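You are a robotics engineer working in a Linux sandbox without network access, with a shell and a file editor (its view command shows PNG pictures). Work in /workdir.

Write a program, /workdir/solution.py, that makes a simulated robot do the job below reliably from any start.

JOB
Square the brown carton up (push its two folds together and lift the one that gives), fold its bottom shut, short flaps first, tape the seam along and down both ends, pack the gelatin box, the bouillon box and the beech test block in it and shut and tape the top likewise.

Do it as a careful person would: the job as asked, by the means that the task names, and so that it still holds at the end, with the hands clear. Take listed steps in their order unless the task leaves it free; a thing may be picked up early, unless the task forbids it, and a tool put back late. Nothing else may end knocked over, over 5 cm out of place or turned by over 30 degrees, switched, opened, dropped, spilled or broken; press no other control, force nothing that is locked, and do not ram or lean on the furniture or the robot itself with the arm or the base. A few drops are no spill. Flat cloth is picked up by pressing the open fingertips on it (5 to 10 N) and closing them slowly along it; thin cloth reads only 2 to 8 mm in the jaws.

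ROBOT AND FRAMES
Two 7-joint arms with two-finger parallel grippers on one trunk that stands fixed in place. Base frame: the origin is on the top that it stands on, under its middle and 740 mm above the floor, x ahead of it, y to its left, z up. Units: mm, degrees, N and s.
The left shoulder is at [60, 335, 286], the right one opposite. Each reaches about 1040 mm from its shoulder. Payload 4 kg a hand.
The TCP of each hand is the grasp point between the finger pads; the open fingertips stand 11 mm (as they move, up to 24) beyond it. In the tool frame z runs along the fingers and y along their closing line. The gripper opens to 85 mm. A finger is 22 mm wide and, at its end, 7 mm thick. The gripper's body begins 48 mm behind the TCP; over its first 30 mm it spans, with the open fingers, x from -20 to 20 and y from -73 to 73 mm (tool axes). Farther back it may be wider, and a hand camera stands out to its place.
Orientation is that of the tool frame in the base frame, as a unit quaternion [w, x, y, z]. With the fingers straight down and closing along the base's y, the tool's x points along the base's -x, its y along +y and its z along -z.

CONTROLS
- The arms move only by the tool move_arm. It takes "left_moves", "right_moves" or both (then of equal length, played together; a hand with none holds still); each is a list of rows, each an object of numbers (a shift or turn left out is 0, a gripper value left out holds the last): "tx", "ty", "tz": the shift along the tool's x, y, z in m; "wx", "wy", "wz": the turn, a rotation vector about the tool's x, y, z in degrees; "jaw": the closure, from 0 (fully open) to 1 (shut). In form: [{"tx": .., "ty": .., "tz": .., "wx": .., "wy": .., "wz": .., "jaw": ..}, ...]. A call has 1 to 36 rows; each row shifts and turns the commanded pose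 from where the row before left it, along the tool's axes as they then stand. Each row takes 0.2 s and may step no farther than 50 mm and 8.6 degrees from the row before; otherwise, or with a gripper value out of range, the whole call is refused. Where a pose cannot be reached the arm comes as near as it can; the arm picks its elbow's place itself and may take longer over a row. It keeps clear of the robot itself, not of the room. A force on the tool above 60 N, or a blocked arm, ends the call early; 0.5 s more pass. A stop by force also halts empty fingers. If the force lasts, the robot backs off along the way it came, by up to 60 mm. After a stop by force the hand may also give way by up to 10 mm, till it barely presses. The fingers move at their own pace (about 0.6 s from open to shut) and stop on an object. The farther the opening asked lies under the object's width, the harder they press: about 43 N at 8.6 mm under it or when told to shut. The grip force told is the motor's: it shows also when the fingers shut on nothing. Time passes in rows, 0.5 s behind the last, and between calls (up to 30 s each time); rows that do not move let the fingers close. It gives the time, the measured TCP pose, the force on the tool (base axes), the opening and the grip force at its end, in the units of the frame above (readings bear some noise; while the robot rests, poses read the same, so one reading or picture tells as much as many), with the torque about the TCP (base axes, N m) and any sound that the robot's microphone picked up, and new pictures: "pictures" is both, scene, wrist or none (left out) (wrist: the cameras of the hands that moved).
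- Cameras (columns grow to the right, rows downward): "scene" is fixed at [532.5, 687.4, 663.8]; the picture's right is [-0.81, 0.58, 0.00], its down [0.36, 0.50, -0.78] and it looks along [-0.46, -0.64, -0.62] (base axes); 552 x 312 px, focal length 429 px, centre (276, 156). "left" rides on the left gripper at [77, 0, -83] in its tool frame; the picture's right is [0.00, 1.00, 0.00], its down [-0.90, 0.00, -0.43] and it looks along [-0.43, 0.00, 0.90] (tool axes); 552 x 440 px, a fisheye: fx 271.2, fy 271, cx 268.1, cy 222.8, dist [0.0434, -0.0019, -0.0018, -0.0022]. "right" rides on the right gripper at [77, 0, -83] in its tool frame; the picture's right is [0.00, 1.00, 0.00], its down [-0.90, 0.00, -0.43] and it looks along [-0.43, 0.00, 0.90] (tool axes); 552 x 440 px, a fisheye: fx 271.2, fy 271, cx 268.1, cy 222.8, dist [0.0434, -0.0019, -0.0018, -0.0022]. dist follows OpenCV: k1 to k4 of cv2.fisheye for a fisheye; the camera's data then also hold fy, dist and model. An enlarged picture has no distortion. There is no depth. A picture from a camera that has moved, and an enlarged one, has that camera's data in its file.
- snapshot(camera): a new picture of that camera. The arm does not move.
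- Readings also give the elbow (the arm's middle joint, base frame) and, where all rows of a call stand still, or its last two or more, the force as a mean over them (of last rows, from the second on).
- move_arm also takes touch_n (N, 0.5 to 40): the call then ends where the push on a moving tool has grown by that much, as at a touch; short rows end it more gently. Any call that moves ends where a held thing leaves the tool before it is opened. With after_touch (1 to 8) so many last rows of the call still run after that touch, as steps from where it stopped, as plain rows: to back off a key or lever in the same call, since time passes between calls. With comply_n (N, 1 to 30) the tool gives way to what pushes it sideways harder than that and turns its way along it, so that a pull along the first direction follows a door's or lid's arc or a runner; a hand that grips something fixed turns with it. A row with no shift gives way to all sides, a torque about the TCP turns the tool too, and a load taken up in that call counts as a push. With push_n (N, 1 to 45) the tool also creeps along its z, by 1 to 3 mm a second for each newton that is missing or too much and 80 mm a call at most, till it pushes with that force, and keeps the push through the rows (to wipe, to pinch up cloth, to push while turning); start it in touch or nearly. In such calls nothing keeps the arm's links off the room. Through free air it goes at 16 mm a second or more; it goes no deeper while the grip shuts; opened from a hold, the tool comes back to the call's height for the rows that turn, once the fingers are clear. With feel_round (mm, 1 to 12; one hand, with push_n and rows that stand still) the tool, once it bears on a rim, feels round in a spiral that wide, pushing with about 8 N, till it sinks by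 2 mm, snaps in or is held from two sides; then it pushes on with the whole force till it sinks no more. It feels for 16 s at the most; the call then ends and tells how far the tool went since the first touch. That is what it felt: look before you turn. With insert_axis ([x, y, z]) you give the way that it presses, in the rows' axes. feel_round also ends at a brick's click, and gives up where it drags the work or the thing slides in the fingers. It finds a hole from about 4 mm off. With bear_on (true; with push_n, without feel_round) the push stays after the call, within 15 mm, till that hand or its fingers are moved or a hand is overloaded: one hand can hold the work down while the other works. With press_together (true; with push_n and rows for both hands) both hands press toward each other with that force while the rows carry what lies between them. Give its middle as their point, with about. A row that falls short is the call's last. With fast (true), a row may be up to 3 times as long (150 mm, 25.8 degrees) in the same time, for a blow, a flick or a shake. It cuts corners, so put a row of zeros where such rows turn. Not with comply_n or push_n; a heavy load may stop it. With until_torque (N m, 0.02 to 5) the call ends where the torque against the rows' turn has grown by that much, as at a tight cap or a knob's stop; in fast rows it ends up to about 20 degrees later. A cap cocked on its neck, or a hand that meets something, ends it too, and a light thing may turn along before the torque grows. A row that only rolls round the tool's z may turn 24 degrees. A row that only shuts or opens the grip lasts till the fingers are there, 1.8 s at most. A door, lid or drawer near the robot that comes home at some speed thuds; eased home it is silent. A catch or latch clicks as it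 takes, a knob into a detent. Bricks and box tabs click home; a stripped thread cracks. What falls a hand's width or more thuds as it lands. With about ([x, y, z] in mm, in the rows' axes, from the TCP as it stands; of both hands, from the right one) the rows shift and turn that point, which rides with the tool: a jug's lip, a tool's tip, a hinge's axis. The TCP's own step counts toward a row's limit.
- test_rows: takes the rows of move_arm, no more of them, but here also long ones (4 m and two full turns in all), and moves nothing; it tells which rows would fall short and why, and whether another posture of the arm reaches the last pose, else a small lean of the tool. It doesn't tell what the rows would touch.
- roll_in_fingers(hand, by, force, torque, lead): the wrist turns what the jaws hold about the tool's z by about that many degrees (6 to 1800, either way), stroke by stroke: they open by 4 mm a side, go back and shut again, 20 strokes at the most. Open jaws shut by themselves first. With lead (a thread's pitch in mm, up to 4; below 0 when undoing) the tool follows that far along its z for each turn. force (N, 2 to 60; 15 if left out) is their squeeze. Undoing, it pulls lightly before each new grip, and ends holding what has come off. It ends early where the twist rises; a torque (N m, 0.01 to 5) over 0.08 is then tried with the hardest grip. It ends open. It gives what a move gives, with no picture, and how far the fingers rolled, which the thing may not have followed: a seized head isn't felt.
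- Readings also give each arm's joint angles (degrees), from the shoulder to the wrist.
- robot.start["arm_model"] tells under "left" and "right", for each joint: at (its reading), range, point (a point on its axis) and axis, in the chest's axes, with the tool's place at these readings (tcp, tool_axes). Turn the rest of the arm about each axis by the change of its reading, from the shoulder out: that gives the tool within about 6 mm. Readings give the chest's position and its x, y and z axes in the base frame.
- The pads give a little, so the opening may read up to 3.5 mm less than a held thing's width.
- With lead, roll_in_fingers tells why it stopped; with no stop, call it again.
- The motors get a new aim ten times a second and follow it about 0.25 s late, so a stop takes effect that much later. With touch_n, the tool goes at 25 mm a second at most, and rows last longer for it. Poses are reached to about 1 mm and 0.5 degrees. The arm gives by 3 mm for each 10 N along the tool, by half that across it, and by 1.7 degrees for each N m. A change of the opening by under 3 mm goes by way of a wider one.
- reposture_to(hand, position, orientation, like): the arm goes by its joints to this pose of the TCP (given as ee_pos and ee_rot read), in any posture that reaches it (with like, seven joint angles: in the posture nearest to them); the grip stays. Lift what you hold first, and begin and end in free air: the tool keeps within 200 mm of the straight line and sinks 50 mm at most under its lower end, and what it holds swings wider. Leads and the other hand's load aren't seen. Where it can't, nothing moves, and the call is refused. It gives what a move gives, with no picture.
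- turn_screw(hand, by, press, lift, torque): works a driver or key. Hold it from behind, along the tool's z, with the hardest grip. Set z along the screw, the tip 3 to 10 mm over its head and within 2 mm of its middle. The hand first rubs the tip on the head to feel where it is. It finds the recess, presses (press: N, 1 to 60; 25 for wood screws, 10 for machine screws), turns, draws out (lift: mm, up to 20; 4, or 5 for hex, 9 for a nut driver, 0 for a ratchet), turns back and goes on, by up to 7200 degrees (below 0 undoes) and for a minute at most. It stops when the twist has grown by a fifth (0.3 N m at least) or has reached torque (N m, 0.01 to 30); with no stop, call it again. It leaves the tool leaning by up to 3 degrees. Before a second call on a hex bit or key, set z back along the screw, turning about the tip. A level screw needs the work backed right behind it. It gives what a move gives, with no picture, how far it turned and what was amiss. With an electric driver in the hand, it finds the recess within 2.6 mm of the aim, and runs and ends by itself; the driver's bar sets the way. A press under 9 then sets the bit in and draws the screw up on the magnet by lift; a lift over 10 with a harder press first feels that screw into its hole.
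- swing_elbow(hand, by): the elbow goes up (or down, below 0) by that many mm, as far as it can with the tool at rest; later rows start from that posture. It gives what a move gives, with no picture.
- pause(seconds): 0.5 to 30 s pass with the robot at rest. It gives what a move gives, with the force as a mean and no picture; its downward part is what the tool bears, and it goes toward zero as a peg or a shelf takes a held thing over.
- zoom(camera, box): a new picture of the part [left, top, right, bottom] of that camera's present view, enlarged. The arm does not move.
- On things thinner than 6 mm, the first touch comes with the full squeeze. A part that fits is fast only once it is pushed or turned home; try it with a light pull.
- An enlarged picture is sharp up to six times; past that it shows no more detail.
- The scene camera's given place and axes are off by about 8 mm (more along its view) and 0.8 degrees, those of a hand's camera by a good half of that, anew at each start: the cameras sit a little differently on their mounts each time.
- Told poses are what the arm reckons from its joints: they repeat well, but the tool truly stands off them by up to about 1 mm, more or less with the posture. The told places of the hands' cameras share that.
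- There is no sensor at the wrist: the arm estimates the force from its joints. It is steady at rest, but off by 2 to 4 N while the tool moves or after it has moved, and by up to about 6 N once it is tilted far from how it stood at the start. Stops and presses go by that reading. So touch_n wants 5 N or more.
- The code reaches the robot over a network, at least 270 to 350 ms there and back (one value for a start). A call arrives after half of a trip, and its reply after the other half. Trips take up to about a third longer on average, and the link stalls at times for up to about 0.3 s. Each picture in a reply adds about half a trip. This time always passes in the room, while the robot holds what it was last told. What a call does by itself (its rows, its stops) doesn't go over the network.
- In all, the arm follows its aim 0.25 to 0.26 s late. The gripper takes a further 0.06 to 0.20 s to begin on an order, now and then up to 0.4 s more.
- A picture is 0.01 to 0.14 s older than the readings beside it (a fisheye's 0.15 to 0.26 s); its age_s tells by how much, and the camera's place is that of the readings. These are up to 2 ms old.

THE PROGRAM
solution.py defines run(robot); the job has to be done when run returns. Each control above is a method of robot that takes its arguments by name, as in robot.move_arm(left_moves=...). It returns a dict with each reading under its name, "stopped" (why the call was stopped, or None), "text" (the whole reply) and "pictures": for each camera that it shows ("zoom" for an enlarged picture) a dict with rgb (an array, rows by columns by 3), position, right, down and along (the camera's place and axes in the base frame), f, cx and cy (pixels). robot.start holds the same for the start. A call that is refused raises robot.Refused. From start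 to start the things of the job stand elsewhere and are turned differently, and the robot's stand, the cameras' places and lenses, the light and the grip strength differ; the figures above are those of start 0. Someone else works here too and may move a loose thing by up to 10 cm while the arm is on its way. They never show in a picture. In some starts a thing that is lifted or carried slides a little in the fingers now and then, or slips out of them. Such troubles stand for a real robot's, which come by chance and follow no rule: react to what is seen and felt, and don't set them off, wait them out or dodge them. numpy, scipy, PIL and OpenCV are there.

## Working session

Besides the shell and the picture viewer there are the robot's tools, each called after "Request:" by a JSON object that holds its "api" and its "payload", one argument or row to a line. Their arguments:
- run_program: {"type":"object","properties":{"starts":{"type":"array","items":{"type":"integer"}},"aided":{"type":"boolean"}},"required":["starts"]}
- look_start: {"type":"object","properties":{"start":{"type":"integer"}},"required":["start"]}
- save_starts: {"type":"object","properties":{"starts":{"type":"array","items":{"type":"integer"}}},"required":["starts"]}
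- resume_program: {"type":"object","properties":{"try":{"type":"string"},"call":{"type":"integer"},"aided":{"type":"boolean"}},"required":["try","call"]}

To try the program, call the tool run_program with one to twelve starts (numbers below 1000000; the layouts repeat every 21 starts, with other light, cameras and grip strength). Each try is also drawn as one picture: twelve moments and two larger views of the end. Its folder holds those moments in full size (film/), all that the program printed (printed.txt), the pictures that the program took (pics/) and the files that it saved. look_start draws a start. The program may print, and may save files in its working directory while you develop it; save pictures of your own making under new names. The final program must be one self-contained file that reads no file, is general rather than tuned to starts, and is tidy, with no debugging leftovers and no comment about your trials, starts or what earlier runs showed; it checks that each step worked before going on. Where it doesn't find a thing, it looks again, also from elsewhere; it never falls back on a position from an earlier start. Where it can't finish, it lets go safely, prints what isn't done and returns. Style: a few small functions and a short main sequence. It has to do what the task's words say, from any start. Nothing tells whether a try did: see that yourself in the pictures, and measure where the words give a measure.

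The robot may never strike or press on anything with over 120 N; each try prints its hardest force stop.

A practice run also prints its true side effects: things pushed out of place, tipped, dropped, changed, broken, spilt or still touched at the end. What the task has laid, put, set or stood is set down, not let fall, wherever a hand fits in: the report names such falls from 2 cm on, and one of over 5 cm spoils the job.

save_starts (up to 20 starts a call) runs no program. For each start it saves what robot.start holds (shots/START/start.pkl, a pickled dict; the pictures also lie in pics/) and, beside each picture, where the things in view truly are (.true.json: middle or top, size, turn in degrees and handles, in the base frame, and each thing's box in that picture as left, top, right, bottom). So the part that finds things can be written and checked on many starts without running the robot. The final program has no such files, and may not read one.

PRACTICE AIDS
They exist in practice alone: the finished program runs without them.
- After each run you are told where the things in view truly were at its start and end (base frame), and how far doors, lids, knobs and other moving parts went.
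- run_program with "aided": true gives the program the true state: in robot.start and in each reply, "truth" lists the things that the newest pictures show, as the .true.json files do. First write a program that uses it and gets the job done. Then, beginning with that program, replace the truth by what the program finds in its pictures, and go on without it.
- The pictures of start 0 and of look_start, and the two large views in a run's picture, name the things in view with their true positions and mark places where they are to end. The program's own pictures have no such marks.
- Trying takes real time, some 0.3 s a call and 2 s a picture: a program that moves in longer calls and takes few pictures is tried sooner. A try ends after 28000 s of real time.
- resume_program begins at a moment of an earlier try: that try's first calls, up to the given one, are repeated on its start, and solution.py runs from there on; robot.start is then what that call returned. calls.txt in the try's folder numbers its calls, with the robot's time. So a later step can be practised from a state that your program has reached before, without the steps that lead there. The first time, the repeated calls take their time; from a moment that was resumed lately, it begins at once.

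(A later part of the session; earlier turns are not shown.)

Request:
{"api": "run_program", "payload": {
  "starts": [85,87,88,89,90,91,92,93,94,95,96,107]
}}

```text
start 85: the program ran to its end; ended at 1485 s after 486 calls; force stops 0; side effects: none; picture: runs/066_start85/film.png
truly, at the start (base frame, mm): brown carton middle [142.0, 80.0, 2.0], turned 90.0 degrees; gelatin box middle [6.0, -207.0, 15.0], turned 13.0 degrees; brown carton inside top [187.0, 80.0, 79.0], turned 90.0 degrees; bouillon box middle [242.0, -248.0, 16.0], turned -101.0 degrees; beech test block middle [165.0, -89.0, 18.0], turned -133.0 degrees; brown carton front bottom flap middle [231.0, 80.0, 2.0], turned to 0.0 degrees (shut 90.0, open 0.0); brown carton left bottom flap middle [227.0, 45.0, 8.0], turned to 0.0 degrees (shut 90.0, open 0.0); brown carton back bottom flap middle [231.0, 230.0, 11.0], turned to 0.0 degrees (shut 90.0, open 0.0); brown carton left wall middle [142.0, 45.0, 8.0], turned to 2.0 degrees (shut 90.0, open 0.0); brown carton back wall middle [142.0, 230.0, 11.0], turned to 178.0 degrees (shut 90.0, open 0.0)
truly, at the end (base frame, mm): brown carton middle [235.0, -168.0, 52.0], turned 179.0 degrees; brown carton front top flap middle [235.0, -130.0, 103.0], turned to 90.3 degrees (shut 90.0, open 0.0); brown carton left top flap middle [306.0, -93.0, 99.0], turned to 90.0 degrees (shut 90.0, open 0.0)
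truly, parts that move: brown carton front bottom flap turns from 90 (shut) to 0 (open) degrees: 0 at the start, -0.1 to 90.3 on the way, 90 at the end; brown carton left bottom flap turns from 90 (shut) to 0 (open) degrees: 0 at the start, 0 to 165.7 on the way, 89.7 at the end; brown carton back bottom flap turns from 90 (shut) to 0 (open) degrees: 0 at the start, 0 to 90.3 on the way, 90 at the end; brown carton left wall turns from 90 (shut) to 0 (open) degrees: 2 at the start, 2 to 135 on the way, 87.5 at the end; brown carton back wall turns from 90 (shut) to 0 (open) degrees: 178 at the start, 45 to 178 on the way, 92.5 at the end; brown carton back top flap turns from 90 (shut) to 0 (open) degrees: 0 at the start, -75.6 to 90.3 on the way, 90.2 at the end; brown carton front top flap turns from 90 (shut) to 0 (open) degrees: 0 at the start, -76.3 to 90.3 on the way, 90.3 at the end; brown carton left top flap turns from 90 (shut) to 0 (open) degrees: 0 at the start, 0 to 164.3 on the way, 90 at the end

start 87: the program ran to its end; ended at 1694 s after 561 calls; force stops 0; side effects: none; picture: runs/066_start87/film.png
truly, at the start (base frame, mm): brown carton middle [44.0, 157.0, 2.0], turned 135.0 degrees; gelatin box middle [281.0, -80.0, 15.0], turned -57.0 degrees; brown carton inside top [75.0, 189.0, 79.0], turned 135.0 degrees; bouillon box middle [110.0, -178.0, 16.0], turned 50.0 degrees; beech test block middle [321.0, 47.0, 18.0], turned -176.0 degrees; brown carton left bottom flap middle [129.0, 192.0, 8.0], turned to 0.0 degrees (shut 90.0, open 0.0); brown carton left wall middle [69.0, 132.0, 8.0], turned to 2.0 degrees (shut 90.0, open 0.0); brown carton front bottom flap middle [107.0, 220.0, 2.0], turned to 0.0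 degrees (shut 90.0, open 0.0)
truly, at the end (base frame, mm): brown carton middle [233.0, -165.0, 52.0], turned -178.0 degrees; brown carton front top flap middle [231.0, -127.0, 103.0], turned to 90.3 degrees (shut 90.0, open 0.0); blue drive gear middle [543.0, -469.0, 12.0], turned 155.0 degrees; brown carton left top flap middle [301.0, -87.0, 99.0], turned to 90.0 degrees (shut 90.0, open 0.0)
truly, parts that move: brown carton left bottom flap turns from 90 (shut) to 0 (open) degrees: 0 at the start, 0 to 165.2 on the way, 89.7 at the end; brown carton left wall turns from 90 (shut) to 0 (open) degrees: 2 at the start, 2 to 135 on the way, 88.1 at the end; brown carton front bottom flap turns from 90 (shut) to 0 (open) degrees: 0 at the start, -0.1 to 90.3 on the way, 90 at the end; brown carton left top flap turns from 90 (shut) to 0 (open) degrees: 0 at the start, 0 to 162.6 on the way, 90 at the end; brown carton back bottom flap turns from 90 (shut) to 0 (open) degrees: 0 at the start, 0 to 90.3 on the way, 90 at the end; brown carton front top flap turns from 90 (shut) to 0 (open) degrees: 0 at the start, -77.2 to 90.3 on the way, 90.3 at the end; brown carton back top flap turns from 90 (shut) to 0 (open) degrees: 0 at the start, -76.1 to 90.3 on the way, 90.2 at the end; brown carton back wall turns from 90 (shut) to 0 (open) degrees: 178 at the start, 45 to 178 on the way, 91.9 at the end

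start 88: the program ran to its end; ended at 2155 s after 663 calls; force stops 0; side effects: none; picture: runs/066_start88/film.png
truly, at the start (base frame, mm): brown carton middle [44.0, 157.0, 2.0], turned 135.0 degrees; gelatin box middle [106.0, -141.0, 15.0], turned -169.0 degrees; brown carton inside top [75.0, 189.0, 79.0], turned 135.0 degrees; bouillon box middle [255.0, -91.0, 16.0], turned 54.0 degrees; beech test block middle [347.0, 49.0, 18.0], turned -17.0 degrees; brown carton left bottom flap middle [129.0, 192.0, 8.0], turned to 0.0 degrees (shut 90.0, open 0.0); brown carton left wall middle [69.0, 132.0, 8.0], turned to 2.0 degrees (shut 90.0, open 0.0); brown carton front bottom flap middle [107.0, 220.0, 2.0], turned to 0.0 degrees (shut 90.0, open 0.0); brown carton left top flap middle [9.0, 72.0, 8.0], turned to 0.0 degrees (shut 90.0, open 0.0)
truly, at the end (base frame, mm): brown carton middle [227.0, -167.0, 52.0], turned -179.0 degrees; brown carton front top flap middle [226.0, -129.0, 103.0], turned to 90.3 degrees (shut 90.0, open 0.0); blue drive gear middle [542.0, -469.0, 12.0], turned 155.0 degrees; brown carton left top flap middle [296.0, -90.0, 99.0], turned to 90.0 degrees (shut 90.0, open 0.0)
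truly, parts that move: brown carton left bottom flap turns from 90 (shut) to 0 (open) degrees: 0 at the start, 0 to 167.1 on the way, 89.7 at the end; brown carton left wall turns from 90 (shut) to 0 (open) degrees: 2 at the start, 2 to 135 on the way, 87.9 at the end; brown carton front bottom flap turns from 90 (shut) to 0 (open) degrees: 0 at the start, -0.1 to 90.3 on the way, 90 at the end; brown carton left top flap turns from 90 (shut) to 0 (open) degrees: 0 at the start, 0 to 161.6 on the way, 90 at the end; brown carton back bottom flap turns from 90 (shut) to 0 (open) degrees: 0 at the start, 0 to 90.3 on the way, 90 at the end; brown carton front top flap turns from 90 (shut) to 0 (open) degrees: 0 at the start, -76.8 to 90.3 on the way, 90.3 at the end; brown carton back top flap turns from 90 (shut) to 0 (open) degrees: 0 at the start, -75.8 to 90.3 on the way, 90.2 at the end; brown carton back wall turns from 90 (shut) to 0 (open) degrees: 178 at the start, 45 to 178 on the way, 92.1 at the end
Trying again: the beech test block left the fingers.
Trying again: the tape gun left the fingers.
Trying again: the tape gun left the fingers.

start 89: the program ran to its end; ended at 1971 s after 646 calls; force stops 0; side effects: none; picture: runs/066_start89/film.png
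truly, at the start (base frame, mm): brown carton middle [44.0, 157.0, 2.0], turned 135.0 degrees; gelatin box middle [94.0, -118.0, 15.0], turned -138.0 degrees; brown carton inside top [75.0, 189.0, 79.0], turned 135.0 degrees; bouillon box middle [330.0, -13.0, 16.0], turned 152.0 degrees; beech test block middle [222.0, 10.0, 18.0], turned -60.0 degrees; brown carton left bottom flap middle [129.0, 192.0, 8.0], turned to 0.0 degrees (shut 90.0, open 0.0); brown carton left wall middle [69.0, 132.0, 8.0], turned to 2.0 degrees (shut 90.0, open 0.0); brown carton front bottom flap middle [107.0, 220.0, 2.0], turned to 0.0 degrees (shut 90.0, open 0.0); brown carton left top flap middle [9.0, 72.0, 8.0], turned to 0.0 degrees (shut 90.0, open 0.0)
truly, at the end (base frame, mm): brown carton middle [227.0, -164.0, 52.0], turned -180.0 degrees; brown carton front top flap middle [227.0, -126.0, 103.0], turned to 90.3 degrees (shut 90.0, open 0.0); blue drive gear middle [543.0, -469.0, 12.0], turned 155.0 degrees; brown carton left top flap middle [298.0, -88.0, 99.0], turned to 90.0 degrees (shut 90.0, open 0.0)
truly, parts that move: brown carton left bottom flap turns from 90 (shut) to 0 (open) degrees: 0 at the start, 0 to 167.5 on the way, 89.7 at the end; brown carton left wall turns from 90 (shut) to 0 (open) degrees: 2 at the start, 2 to 135 on the way, 87.8 at the end; brown carton front bottom flap turns from 90 (shut) to 0 (open) degrees: 0 at the start, -0.1 to 90.3 on the way, 90 at the end; brown carton left top flap turns from 90 (shut) to 0 (open) degrees: 0 at the start, 0 to 162.8 on the way, 90 at the end; brown carton back bottom flap turns from 90 (shut) to 0 (open) degrees: 0 at the start, 0 to 90.3 on the way, 90 at the end; brown carton front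 top flap turns from 90 (shut) to 0 (open) degrees: 0 at the start, -76.9 to 90.3 on the way, 90.3 at the end; brown carton back top flap turns from 90 (shut) to 0 (open) degrees: 0 at the start, -76.4 to 90.3 on the way, 90.1 at the end; brown carton back wall turns from 90 (shut) to 0 (open) degrees: 178 at the start, 45 to 178 on the way, 92.2 at the end
Trying again: the tape gun left the fingers.

start 90: the program ran to its end; ended at 974 s after 267 calls; force stops 0; side effects: none; picture: runs/066_start90/film.png
truly, at the start (base frame, mm): brown carton middle [142.0, 80.0, 2.0], turned 90.0 degrees; gelatin box middle [50.0, -135.0, 15.0], turned -3.0 degrees; brown carton inside top [187.0, 80.0, 79.0], turned 90.0 degrees; bouillon box middle [192.0, -244.0, 16.0], turned -69.0 degrees; beech test block middle [163.0, -70.0, 18.0], turned -13.0 degrees; brown carton front bottom flap middle [231.0, 80.0, 2.0], turned to 0.0 degrees (shut 90.0, open 0.0); brown carton left bottom flap middle [227.0, 45.0, 8.0], turned to 0.0 degrees (shut 90.0, open 0.0); brown carton back bottom flap middle [231.0, 230.0, 11.0], turned to 0.0 degrees (shut 90.0, open 0.0)
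truly, at the end (base frame, mm): brown carton middle [142.0, 80.0, 2.0], turned 90.0 degrees; gelatin box middle [16.0, -159.0, 15.0], turned 135.0 degrees; brown carton inside top [186.0, 80.0, 79.0], turned 90.0 degrees; bouillon box middle [-80.0, -97.0, 16.0], turned 45.0 degrees; beech test block middle [166.0, -54.0, 18.0], turned -9.0 degrees; brown carton back bottom flap middle [231.0, 230.0, 11.0], turned to 0.0 degrees (shut 90.0, open 0.0)
truly, parts that move: brown carton front bottom flap turns from 90 (shut) to 0 (open) degrees: 0 at the start, 0 to 0 on the way, 0 at the end; brown carton left bottom flap turns from 90 (shut) to 0 (open) degrees: 0 at the start, 0 to 0 on the way, 0 at the end; brown carton back bottom flap turns from 90 (shut) to 0 (open) degrees: 0 at the start, 0 to 0 on the way, 0 at the end; brown carton back wall turns from 90 (shut) to 0 (open) degrees: 178 at the start, 178 to 178 on the way, 178 at the end; brown carton left wall turns from 90 (shut) to 0 (open) degrees: 2 at the start, 2 to 2 on the way, 2 at the end; brown carton back top flap turns from 90 (shut) to 0 (open) degrees: 0 at the start, 0 to 0 on the way, 0 at the end; brown carton front top flap turns from 90 (shut) to 0 (open) degrees: 0 at the start, 0 to 0 on the way, 0 at the end; brown carton left top flap turns from 90 (shut) to 0 (open) degrees: 0 at the start, 0 to 0 on the way, 0 at the end
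Trying again: the beech test block is not where it was.
Trying again: the fingers missed the beech test block.
Trying again: the fingers missed the beech test block.
Trying again: the fingers missed the beech test block.
Trying again: the fingers missed the beech test block.
Trying again: the fingers missed the beech test block.
Gave up: the fingers missed the beech test block. Not done: move the beech test block out of the way; bring the carton within reach; push the carton open; square it up; stand it bottom up; turn it for taping; fold the bottom shut; tape the bottom; turn the carton over; open the top wide; pack the gelatin box; pack the bouillon box; pack the beech test block; fold the top shut; tape the top.

start 91: the program ran to its end; ended at 1737 s after 545 calls; force stops 0; side effects: none; picture: runs/066_start91/film.png
truly, at the start (base frame, mm): brown carton middle [44.0, 157.0, 2.0], turned 135.0 degrees; gelatin box middle [79.0, -136.0, 15.0], turned -146.0 degrees; brown carton inside top [75.0, 189.0, 79.0], turned 135.0 degrees; bouillon box middle [189.0, 43.0, 16.0], turned -66.0 degrees; beech test block middle [326.0, 57.0, 18.0], turned 140.0 degrees; brown carton left bottom flap middle [129.0, 192.0, 8.0], turned to 0.0 degrees (shut 90.0, open 0.0); brown carton left wall middle [69.0, 132.0, 8.0], turned to 2.0 degrees (shut 90.0, open 0.0); brown carton front bottom flap middle [107.0, 220.0, 2.0], turned to 0.0 degrees (shut 90.0, open 0.0); brown carton left top flap middle [9.0, 72.0, 8.0], turned to 0.0 degrees (shut 90.0, open 0.0)
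truly, at the end (base frame, mm): brown carton middle [228.0, -163.0, 52.0], turned 179.0 degrees; blue drive gear middle [543.0, -469.0, 12.0], turned 155.0 degrees; brown carton front top flap middle [228.0, -124.0, 103.0], turned to 90.3 degrees (shut 90.0, open 0.0); brown carton left top flap middle [300.0, -88.0, 99.0], turned to 90.0 degrees (shut 90.0, open 0.0)
truly, parts that move: brown carton left bottom flap turns from 90 (shut) to 0 (open) degrees: 0 at the start, 0 to 165.9 on the way, 89.7 at the end; brown carton left wall turns from 90 (shut) to 0 (open) degrees: 2 at the start, 2 to 135 on the way, 87.9 at the end; brown carton front bottom flap turns from 90 (shut) to 0 (open) degrees: 0 at the start, -0.1 to 90.3 on the way, 90 at the end; brown carton left top flap turns from 90 (shut) to 0 (open) degrees: 0 at the start, 0 to 162 on the way, 90 at the end; brown carton back bottom flap turns from 90 (shut) to 0 (open) degrees: 0 at the start, 0 to 90.3 on the way, 90 at the end; brown carton front top flap turns from 90 (shut) to 0 (open) degrees: 0 at the start, -77.6 to 90.3 on the way, 90.3 at the end; brown carton back top flap turns from 90 (shut) to 0 (open) degrees: 0 at the start, -75.6 to 90.3 on the way, 90.2 at the end; brown carton back wall turns from 90 (shut) to 0 (open) degrees: 178 at the start, 45 to 178 on the way, 92.1 at the end
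Trying again: a hand met something on its way.

start 92: the program ran to its end; ended at 1800 s after 577 calls; force stops 0; side effects: none; picture: runs/066_start92/film.png
truly, at the start (base frame, mm): brown carton middle [44.0, 157.0, 2.0], turned 135.0 degrees; gelatin box middle [130.0, -167.0, 15.0], turned 44.0 degrees; brown carton inside top [75.0, 189.0, 79.0], turned 135.0 degrees; bouillon box middle [168.0, 11.0, 16.0], turned -40.0 degrees; beech test block middle [233.0, -69.0, 18.0], turned 69.0 degrees; brown carton left bottom flap middle [129.0, 192.0, 8.0], turned to 0.0 degrees (shut 90.0, open 0.0); brown carton left wall middle [69.0, 132.0, 8.0], turned to 2.0 degrees (shut 90.0, open 0.0); brown carton front bottom flap middle [107.0, 220.0, 2.0], turned to 0.0 degrees (shut 90.0, open 0.0); brown carton left top flap middle [9.0, 72.0, 8.0], turned to 0.0 degrees (shut 90.0, open 0.0)
truly, at the end (base frame, mm): brown carton middle [225.0, -170.0, 52.0], turned 180.0 degrees; brown carton front top flap middle [225.0, -132.0, 103.0], turned to 90.3 degrees (shut 90.0, open 0.0); blue drive gear middle [543.0, -469.0, 12.0], turned 155.0 degrees; brown carton left top flap middle [296.0, -95.0, 99.0], turned to 90.0 degrees (shut 90.0, open 0.0)
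truly, parts that move: brown carton left bottom flap turns from 90 (shut) to 0 (open) degrees: 0 at the start, 0 to 162.4 on the way, 89.7 at the end; brown carton left wall turns from 90 (shut) to 0 (open) degrees: 2 at the start, 2 to 135 on the way, 87.8 at the end; brown carton front bottom flap turns from 90 (shut) to 0 (open) degrees: 0 at the start, -0.3 to 90.3 on the way, 90 at the end; brown carton left top flap turns from 90 (shut) to 0 (open) degrees: 0 at the start, 0 to 163.3 on the way, 90 at the end; brown carton back bottom flap turns from 90 (shut) to 0 (open) degrees: 0 at the start, 0 to 90.3 on the way, 90 at the end; brown carton front top flap turns from 90 (shut) to 0 (open) degrees: 0 at the start, -76.9 to 90.3 on the way, 90.3 at the end; brown carton back top flap turns from 90 (shut) to 0 (open) degrees: 0 at the start, -76.6 to 90.3 on the way, 90.2 at the end; brown carton back wall turns from 90 (shut) to 0 (open) degrees: 178 at the start, 45 to 178 on the way, 92.2 at the end
Trying again: the tape gun left the fingers.

start 93: the program ran to its end; ended at 1547 s after 506 calls; force stops 0; side effects: none; picture: runs/066_start93/film.png
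truly, at the start (base frame, mm): brown carton middle [161.0, 107.0, 2.0], turned 100.0 degrees; gelatin box middle [69.0, -103.0, 15.0], turned -72.0 degrees; brown carton inside top [205.0, 115.0, 79.0], turned 100.0 degrees; bouillon box middle [207.0, -64.0, 16.0], turned 19.0 degrees; beech test block middle [209.0, -168.0, 18.0], turned 39.0 degrees; brown carton back bottom flap middle [224.0, 270.0, 11.0], turned to 0.0 degrees (shut 90.0, open 0.0); brown carton left bottom flap middle [251.0, 87.0, 8.0], turned to 0.0 degrees (shut 90.0, open 0.0); brown carton front bottom flap middle [249.0, 122.0, 2.0], turned to 0.0 degrees (shut 90.0, open 0.0); brown carton left wall middle [167.0, 73.0, 8.0], turned to 2.0 degrees (shut 90.0, open 0.0); brown carton back wall middle [136.0, 255.0, 11.0], turned to 178.0 degrees (shut 90.0, open 0.0); brown carton left top flap middle [84.0, 58.0, 8.0], turned to 0.0 degrees (shut 90.0, open 0.0); red tape gun middle [133.0, 468.0, 29.0], turned 174.0 degrees
truly, at the end (base frame, mm): brown carton middle [227.0, -157.0, 52.0], turned 179.0 degrees; brown carton front top flap middle [228.0, -119.0, 103.0], turned to 90.3 degrees (shut 90.0, open 0.0); red tape gun middle [134.0, 469.0, 29.0], turned 175.0 degrees; brown carton left top flap middle [300.0, -83.0, 99.0], turned to 90.0 degrees (shut 90.0, open 0.0)
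truly, parts that move: brown carton back bottom flap turns from 90 (shut) to 0 (open) degrees: 0 at the start, 0 to 90.3 on the way, 90 at the end; brown carton left bottom flap turns from 90 (shut) to 0 (open) degrees: 0 at the start, 0 to 167.8 on the way, 89.7 at the end; brown carton front bottom flap turns from 90 (shut) to 0 (open) degrees: 0 at the start, -0.1 to 90.3 on the way, 90 at the end; brown carton left wall turns from 90 (shut) to 0 (open) degrees: 2 at the start, 2 to 134.2 on the way, 88 at the end; brown carton back wall turns from 90 (shut) to 0 (open) degrees: 178 at the start, 45.8 to 178 on the way, 92 at the end; brown carton left top flap turns from 90 (shut) to 0 (open) degrees: 0 at the start, 0 to 162.1 on the way, 90 at the end; brown carton front top flap turns from 90 (shut) to 0 (open) degrees: 0 at the start, -77.7 to 90.3 on the way, 90.3 at the end; brown carton back top flap turns from 90 (shut) to 0 (open) degrees: 0 at the start, -75.6 to 90.3 on the way, 90.2 at the end
Trying again: the tape gun left the fingers.

start 94: the program ran to its end; ended at 1797 s after 578 calls; force stops 0; side effects: none; picture: runs/066_start94/film.png
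truly, at the start (base frame, mm): brown carton middle [44.0, 157.0, 2.0], turned 135.0 degrees; gelatin box middle [100.0, -170.0, 15.0], turned 27.0 degrees; brown carton inside top [75.0, 189.0, 79.0], turned 135.0 degrees; bouillon box middle [196.0, -2.0, 16.0], turned 80.0 degrees; beech test block middle [302.0, 76.0, 18.0], turned 50.0 degrees; brown carton left bottom flap middle [129.0, 192.0, 8.0], turned to 0.0 degrees (shut 90.0, open 0.0); brown carton left wall middle [69.0, 132.0, 8.0], turned to 2.0 degrees (shut 90.0, open 0.0); brown carton front bottom flap middle [107.0, 220.0, 2.0], turned to 0.0 degrees (shut 90.0, open 0.0)
truly, at the end (base frame, mm): brown carton middle [234.0, -163.0, 52.0], turned -178.0 degrees; brown carton front top flap middle [232.0, -125.0, 103.0], turned to 90.3 degrees (shut 90.0, open 0.0); blue drive gear middle [543.0, -469.0, 12.0], turned 155.0 degrees; brown carton left top flap middle [302.0, -85.0, 99.0], turned to 90.0 degrees (shut 90.0, open 0.0)
truly, parts that move: brown carton left bottom flap turns from 90 (shut) to 0 (open) degrees: 0 at the start, 0 to 163.4 on the way, 89.7 at the end; brown carton left wall turns from 90 (shut) to 0 (open) degrees: 2 at the start, 2 to 135 on the way, 88.1 at the end; brown carton front bottom flap turns from 90 (shut) to 0 (open) degrees: 0 at the start, -0.1 to 90.3 on the way, 90 at the end; brown carton left top flap turns from 90 (shut) to 0 (open) degrees: 0 at the start, 0 to 162 on the way, 90 at the end; brown carton back bottom flap turns from 90 (shut) to 0 (open) degrees: 0 at the start, 0 to 90.3 on the way, 90 at the end; brown carton front top flap turns from 90 (shut) to 0 (open) degrees: 0 at the start, -76.8 to 90.3 on the way, 90.3 at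 the end; brown carton back top flap turns from 90 (shut) to 0 (open) degrees: 0 at the start, -76.5 to 90.3 on the way, 90.2 at the end; brown carton back wall turns from 90 (shut) to 0 (open) degrees: 178 at the start, 45 to 178 on the way, 91.9 at the end
Trying again: the fingers missed the gelatin box.

start 95: the program ran to its end; ended at 1829 s after 593 calls; force stops 0; side effects: none; picture: runs/066_start95/film.png
truly, at the start (base frame, mm): brown carton middle [142.0, 80.0, 2.0], turned 90.0 degrees; gelatin box middle [-5.0, -224.0, 15.0], turned -79.0 degrees; brown carton inside top [187.0, 80.0, 79.0], turned 90.0 degrees; bouillon box middle [128.0, -230.0, 16.0], turned 30.0 degrees; beech test block middle [217.0, -94.0, 18.0], turned -16.0 degrees; brown carton front bottom flap middle [231.0, 80.0, 2.0], turned to 0.0 degrees (shut 90.0, open 0.0); brown carton left bottom flap middle [227.0, 45.0, 8.0], turned to 0.0 degrees (shut 90.0, open 0.0); brown carton back bottom flap middle [231.0, 230.0, 11.0], turned to 0.0 degrees (shut 90.0, open 0.0); brown carton left wall middle [142.0, 45.0, 8.0], turned to 2.0 degrees (shut 90.0, open 0.0); brown carton back wall middle [142.0, 230.0, 11.0], turned to 178.0 degrees (shut 90.0, open 0.0)
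truly, at the end (base frame, mm): brown carton middle [229.0, -168.0, 52.0], turned -180.0 degrees; brown carton front top flap middle [228.0, -130.0, 103.0], turned to 90.3 degrees (shut 90.0, open 0.0); brown carton left top flap middle [299.0, -93.0, 99.0], turned to 90.0 degrees (shut 90.0, open 0.0)
truly, parts that move: brown carton front bottom flap turns from 90 (shut) to 0 (open) degrees: 0 at the start, -0.1 to 90.3 on the way, 90 at the end; brown carton left bottom flap turns from 90 (shut) to 0 (open) degrees: 0 at the start, 0 to 162.1 on the way, 89.7 at the end; brown carton back bottom flap turns from 90 (shut) to 0 (open) degrees: 0 at the start, 0 to 90.3 on the way, 90 at the end; brown carton left wall turns from 90 (shut) to 0 (open) degrees: 2 at the start, 2 to 135 on the way, 87.7 at the end; brown carton back wall turns from 90 (shut) to 0 (open) degrees: 178 at the start, 45 to 178 on the way, 92.3 at the end; brown carton back top flap turns from 90 (shut) to 0 (open) degrees: 0 at the start, -75.9 to 90.3 on the way, 90.2 at the end; brown carton front top flap turns from 90 (shut) to 0 (open) degrees: 0 at the start, -75.8 to 90.3 on the way, 90.3 at the end; brown carton left top flap turns from 90 (shut) to 0 (open) degrees: 0 at the start, 0 to 163.5 on the way, 90 at the end
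Trying again: a hand met something on its way.
Trying again: the bouillon box left the fingers.
Trying again: the gelatin box left the fingers.

start 96: the program ran to its end; ended at 1932 s after 598 calls; force stops 0; side effects: none; picture: runs/066_start96/film.png
truly, at the start (base frame, mm): brown carton middle [99.0, 123.0, 2.0], turned 123.0 degrees; gelatin box middle [85.0, -157.0, 15.0], turned 148.0 degrees; brown carton inside top [137.0, 147.0, 79.0], turned 123.0 degrees; bouillon box middle [300.0, -28.0, 16.0], turned 61.0 degrees; beech test block middle [194.0, -123.0, 18.0], turned 129.0 degrees; brown carton left bottom flap middle [190.0, 140.0, 8.0], turned to 0.0 degrees (shut 90.0, open 0.0); brown carton front bottom flap middle [174.0, 171.0, 2.0], turned to 0.0 degrees (shut 90.0, open 0.0); brown carton left wall middle [119.0, 93.0, 8.0], turned to 2.0 degrees (shut 90.0, open 0.0)
truly, at the end (base frame, mm): brown carton middle [236.0, -175.0, 52.0], turned 179.0 degrees; brown carton front top flap middle [237.0, -137.0, 103.0], turned to 90.3 degrees (shut 90.0, open 0.0); blue drive gear middle [542.0, -469.0, 12.0], turned 155.0 degrees; brown carton left top flap middle [309.0, -102.0, 99.0], turned to 90.0 degrees (shut 90.0, open 0.0)
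truly, parts that move: brown carton left bottom flap turns from 90 (shut) to 0 (open) degrees: 0 at the start, 0 to 164.3 on the way, 89.7 at the end; brown carton front bottom flap turns from 90 (shut) to 0 (open) degrees: 0 at the start, -0.1 to 90.3 on the way, 90 at the end; brown carton left wall turns from 90 (shut) to 0 (open) degrees: 2 at the start, 2 to 135 on the way, 87.5 at the end; brown carton back bottom flap turns from 90 (shut) to 0 (open) degrees: 0 at the start, 0 to 90.3 on the way, 90 at the end; brown carton left top flap turns from 90 (shut) to 0 (open) degrees: 0 at the start, 0 to 162.8 on the way, 90 at the end; brown carton back wall turns from 90 (shut) to 0 (open) degrees: 178 at the start, 45 to 178 on the way, 92.5 at the end; brown carton front top flap turns from 90 (shut) to 0 (open) degrees: 0 at the start, -76.4 to 90.3 on the way, 90.3 at the end; brown carton back top flap turns from 90 (shut) to 0 (open) degrees: 0 at the start, -76.3 to 90.3 on the way, 90.1 at the end
Trying again: the tape gun left the fingers.

start 107: the program ran to its end; ended at 838 s after 281 calls; force stops 0; side effects: loan carton is still touched; loan tape gun is still touched; picture: runs/066_start107/film.png
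truly, at the start (base frame, mm): brown carton middle [164.0, -35.0, 2.0], turned -85.0 degrees; gelatin box middle [317.0, 240.0, 15.0], turned 72.0 degrees; brown carton inside top [120.0, -39.0, 79.0], turned -85.0 degrees; bouillon box middle [62.0, 139.0, 16.0], turned 95.0 degrees; beech test block middle [119.0, 230.0, 18.0], turned 38.0 degrees; carton leaflet middle [514.0, -6.0, 133.0], turned -89.0 degrees; brown carton front top flap middle [253.0, -27.0, 2.0], turned to 0.0 degrees (shut 90.0, open 0.0); brown carton left top flap middle [246.0, 8.0, 8.0], turned to 0.0 degrees (shut 90.0, open 0.0); brown carton back top flap middle [266.0, -176.0, 11.0], turned to 0.0 degrees (shut 90.0, open 0.0); brown carton left wall middle [161.0, 0.0, 8.0], turned to 2.0 degrees (shut 90.0, open 0.0); brown carton back wall middle [177.0, -184.0, 11.0], turned to 178.0 degrees (shut 90.0, open 0.0); brown carton left bottom flap middle [76.0, -8.0, 8.0], turned to 0.0 degrees (shut 90.0, open 0.0); brown carton front bottom flap middle [76.0, -43.0, 2.0], turned to 0.0 degrees (shut 90.0, open 0.0); brown carton back bottom flap middle [89.0, -192.0, 11.0], turned to 0.0 degrees (shut 90.0, open 0.0)
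truly, at the end (base frame, mm): brown carton middle [36.0, 13.0, 98.0], turned -75.0 degrees; gelatin box middle [433.0, 272.0, 15.0], turned -45.0 degrees; brown carton inside top [68.0, 22.0, 181.0], turned -75.0 degrees; bouillon box middle [464.0, 384.0, 16.0], turned -45.0 degrees; beech test block middle [-32.0, 208.0, 18.0], turned 44.0 degrees; red tape gun middle [201.0, -495.0, 75.0], turned -9.0 degrees; brown carton right wall middle [124.0, -81.0, 146.0], turned to 88.5 degrees (shut 90.0, open 0.0); brown carton right top flap middle [175.0, -67.0, 79.0], turned to 0.3 degrees (shut 90.0, open 0.0); brown carton right bottom flap middle [87.0, -52.0, 184.0], turned to 88.2 degrees (shut 90.0, open 0.0)
truly, parts that move: brown carton front top flap turns from 90 (shut) to 0 (open) degrees: 0 at the start, 0 to 6.9 on the way, 3.1 at the end; brown carton left top flap turns from 90 (shut) to 0 (open) degrees: 0 at the start, 0 to 0.5 on the way, 0.4 at the end; brown carton back top flap turns from 90 (shut) to 0 (open) degrees: 0 at the start, -2.2 to 2.7 on the way, 1 at the end; brown carton left wall turns from 90 (shut) to 0 (open) degrees: 2 at the start, 2 to 135 on the way, 88.6 at the end; brown carton back wall turns from 90 (shut) to 0 (open) degrees: 178 at the start, 45 to 178 on the way, 91.4 at the end; brown carton left bottom flap turns from 90 (shut) to 0 (open) degrees: 0 at the start, 0 to 165 on the way, 88 at the end; brown carton front bottom flap turns from 90 (shut) to 0 (open) degrees: 0 at the start, -0.1 to 90.3 on the way, 48.2 at the end; brown carton back bottom flap turns from 90 (shut) to 0 (open) degrees: 0 at the start, 0 to 90.3 on the way, 53.1 at the end
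Trying again: a move ended early (out of reach).
Trying again: the tape gun came down on something.
Trying again: the tape gun came down on something.
Trying again: the tape gun came down on something.
Trying again: the tape gun came down on something.
Trying again: the tape gun came down on something.
Gave up: the tape gun came down on something. Not done: tape the bottom; turn the carton over; open the top wide; pack the gelatin box; pack the bouillon box; pack the beech test block; fold the top shut; tape the top.
```

```bash
cd /workdir; cat /tmp/p.py; ls runs/066_start107 runs/066_start107/pics | tr '\n' ' ' | sed 's/[0-9]*_[a-z]*\.json//g' | cut -c1-2500; echo; tail -n 75 runs/066_start107/calls.txt | cut -c1-220
```

```text
import sys,cv2,numpy as np,glob
ims=[]
for a in sys.argv[2:]:
    r,n=a.split(':'); f=glob.glob(f'/workdir/runs/{r}/pics/{int(n):03d}_*.png')[0]; im=cv2.imread(f); cv2.putText(im,a[9:],(4,18),0,.6,(0,255,255),2); ims.append(im)
k=int(sys.argv[1]); ims+=[np.zeros_like(ims[0])]*(-len(ims)%k)
cv2.imwrite('/tmp/v.png',np.vstack([np.hstack(ims[i:i+k]) for i in range(0,len(ims),k)]))
runs/066_start107: calls.txt film film.png pics printed.txt solution.py  runs/066_start107/pics:  000_left.png  000_right.png  000_scene.png  005_right.png  009_right.png  012_right.png  015_right.png  020_left.png  022_left.png  025_left.png  028_left.png  033_left.png  056_left.png  063_left.png  083_left.png  088_left.png  102_left.png  109_left.png  119_left.png  121_right.png  126_left.png  127_right.png  135_right.png  137_left.png  143_left.png  144_right.png  156_left.png  158_right.png  167_left.png  168_right.png  178_right.png  183_left.png  189_left.png  196_left.png  198_right.png  203_left.png  204_right.png  215_left.png  216_right.png  223_right.png  227_left.png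  234_right.png  238_right.png  242_left.png  246_left.png  259_right.png  287_right.png  293_right.png  299_right.png  306_right.png  312_right.png  318_right.png  325_right.png 

207 661.5 s reposture_to
208 664.0 s reposture_to
209 665.9 s reposture_to
210 668.0 s reposture_to
211 670.3 s reposture_to
212 673.1 s reposture_to
213 675.0 s reposture_to
214 677.4 s reposture_to
215 680.4 s reposture_to
216 682.8 s reposture_to
217 683.1 s snapshot
218 687.2 s move_arm
219 689.4 s move_arm
220 690.6 s move_arm
221 691.6 s move_arm
222 694.0 s move_arm
223 695.4 s move_arm
224 696.6 s move_arm
225 698.0 s move_arm
226 699.4 s move_arm
227 700.8 s move_arm
228 704.6 s move_arm
229 707.0 s move_arm
230 709.2 s move_arm
231 721.6 s reposture_to
232 723.5 s reposture_to
233 725.2 s reposture_to
234 727.9 s reposture_to
235 729.4 s move_arm
236 745.1 s reposture_to
237 747.1 s reposture_to
238 748.9 s reposture_to
239 750.7 s reposture_to
240 752.8 s reposture_to
241 755.2 s reposture_to
242 756.9 s reposture_to
243 757.2 s snapshot
244 762.0 s move_arm
245 763.8 s move_arm
246 766.0 s move_arm
247 767.7 s reposture_to
248 769.3 s reposture_to
249 769.6 s snapshot
250 774.4 s move_arm
251 776.2 s move_arm
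252 778.5 s move_arm
253 780.2 s reposture_to
254 781.5 s reposture_to
255 781.8 s snapshot
256 786.6 s move_arm
257 788.4 s move_arm
258 790.6 s move_arm
259 792.4 s reposture_to
260 794.1 s reposture_to
261 794.4 s snapshot
262 799.2 s move_arm
263 801.0 s move_arm
264 803.2 s move_arm
265 804.9 s reposture_to
266 806.2 s reposture_to
267 806.5 s snapshot
268 811.4 s move_arm
269 813.2 s move_arm
270 815.4 s move_arm
271 817.1 s reposture_to
272 818.8 s reposture_to
273 819.1 s snapshot
274 824.0 s move_arm
275 825.8 s move_arm
276 828.0 s move_arm
277 829.8 s reposture_to
278 831.1 s reposture_to
279 831.4 s snapshot
280 836.2 s move_arm
281 838.0 s move_arm
```

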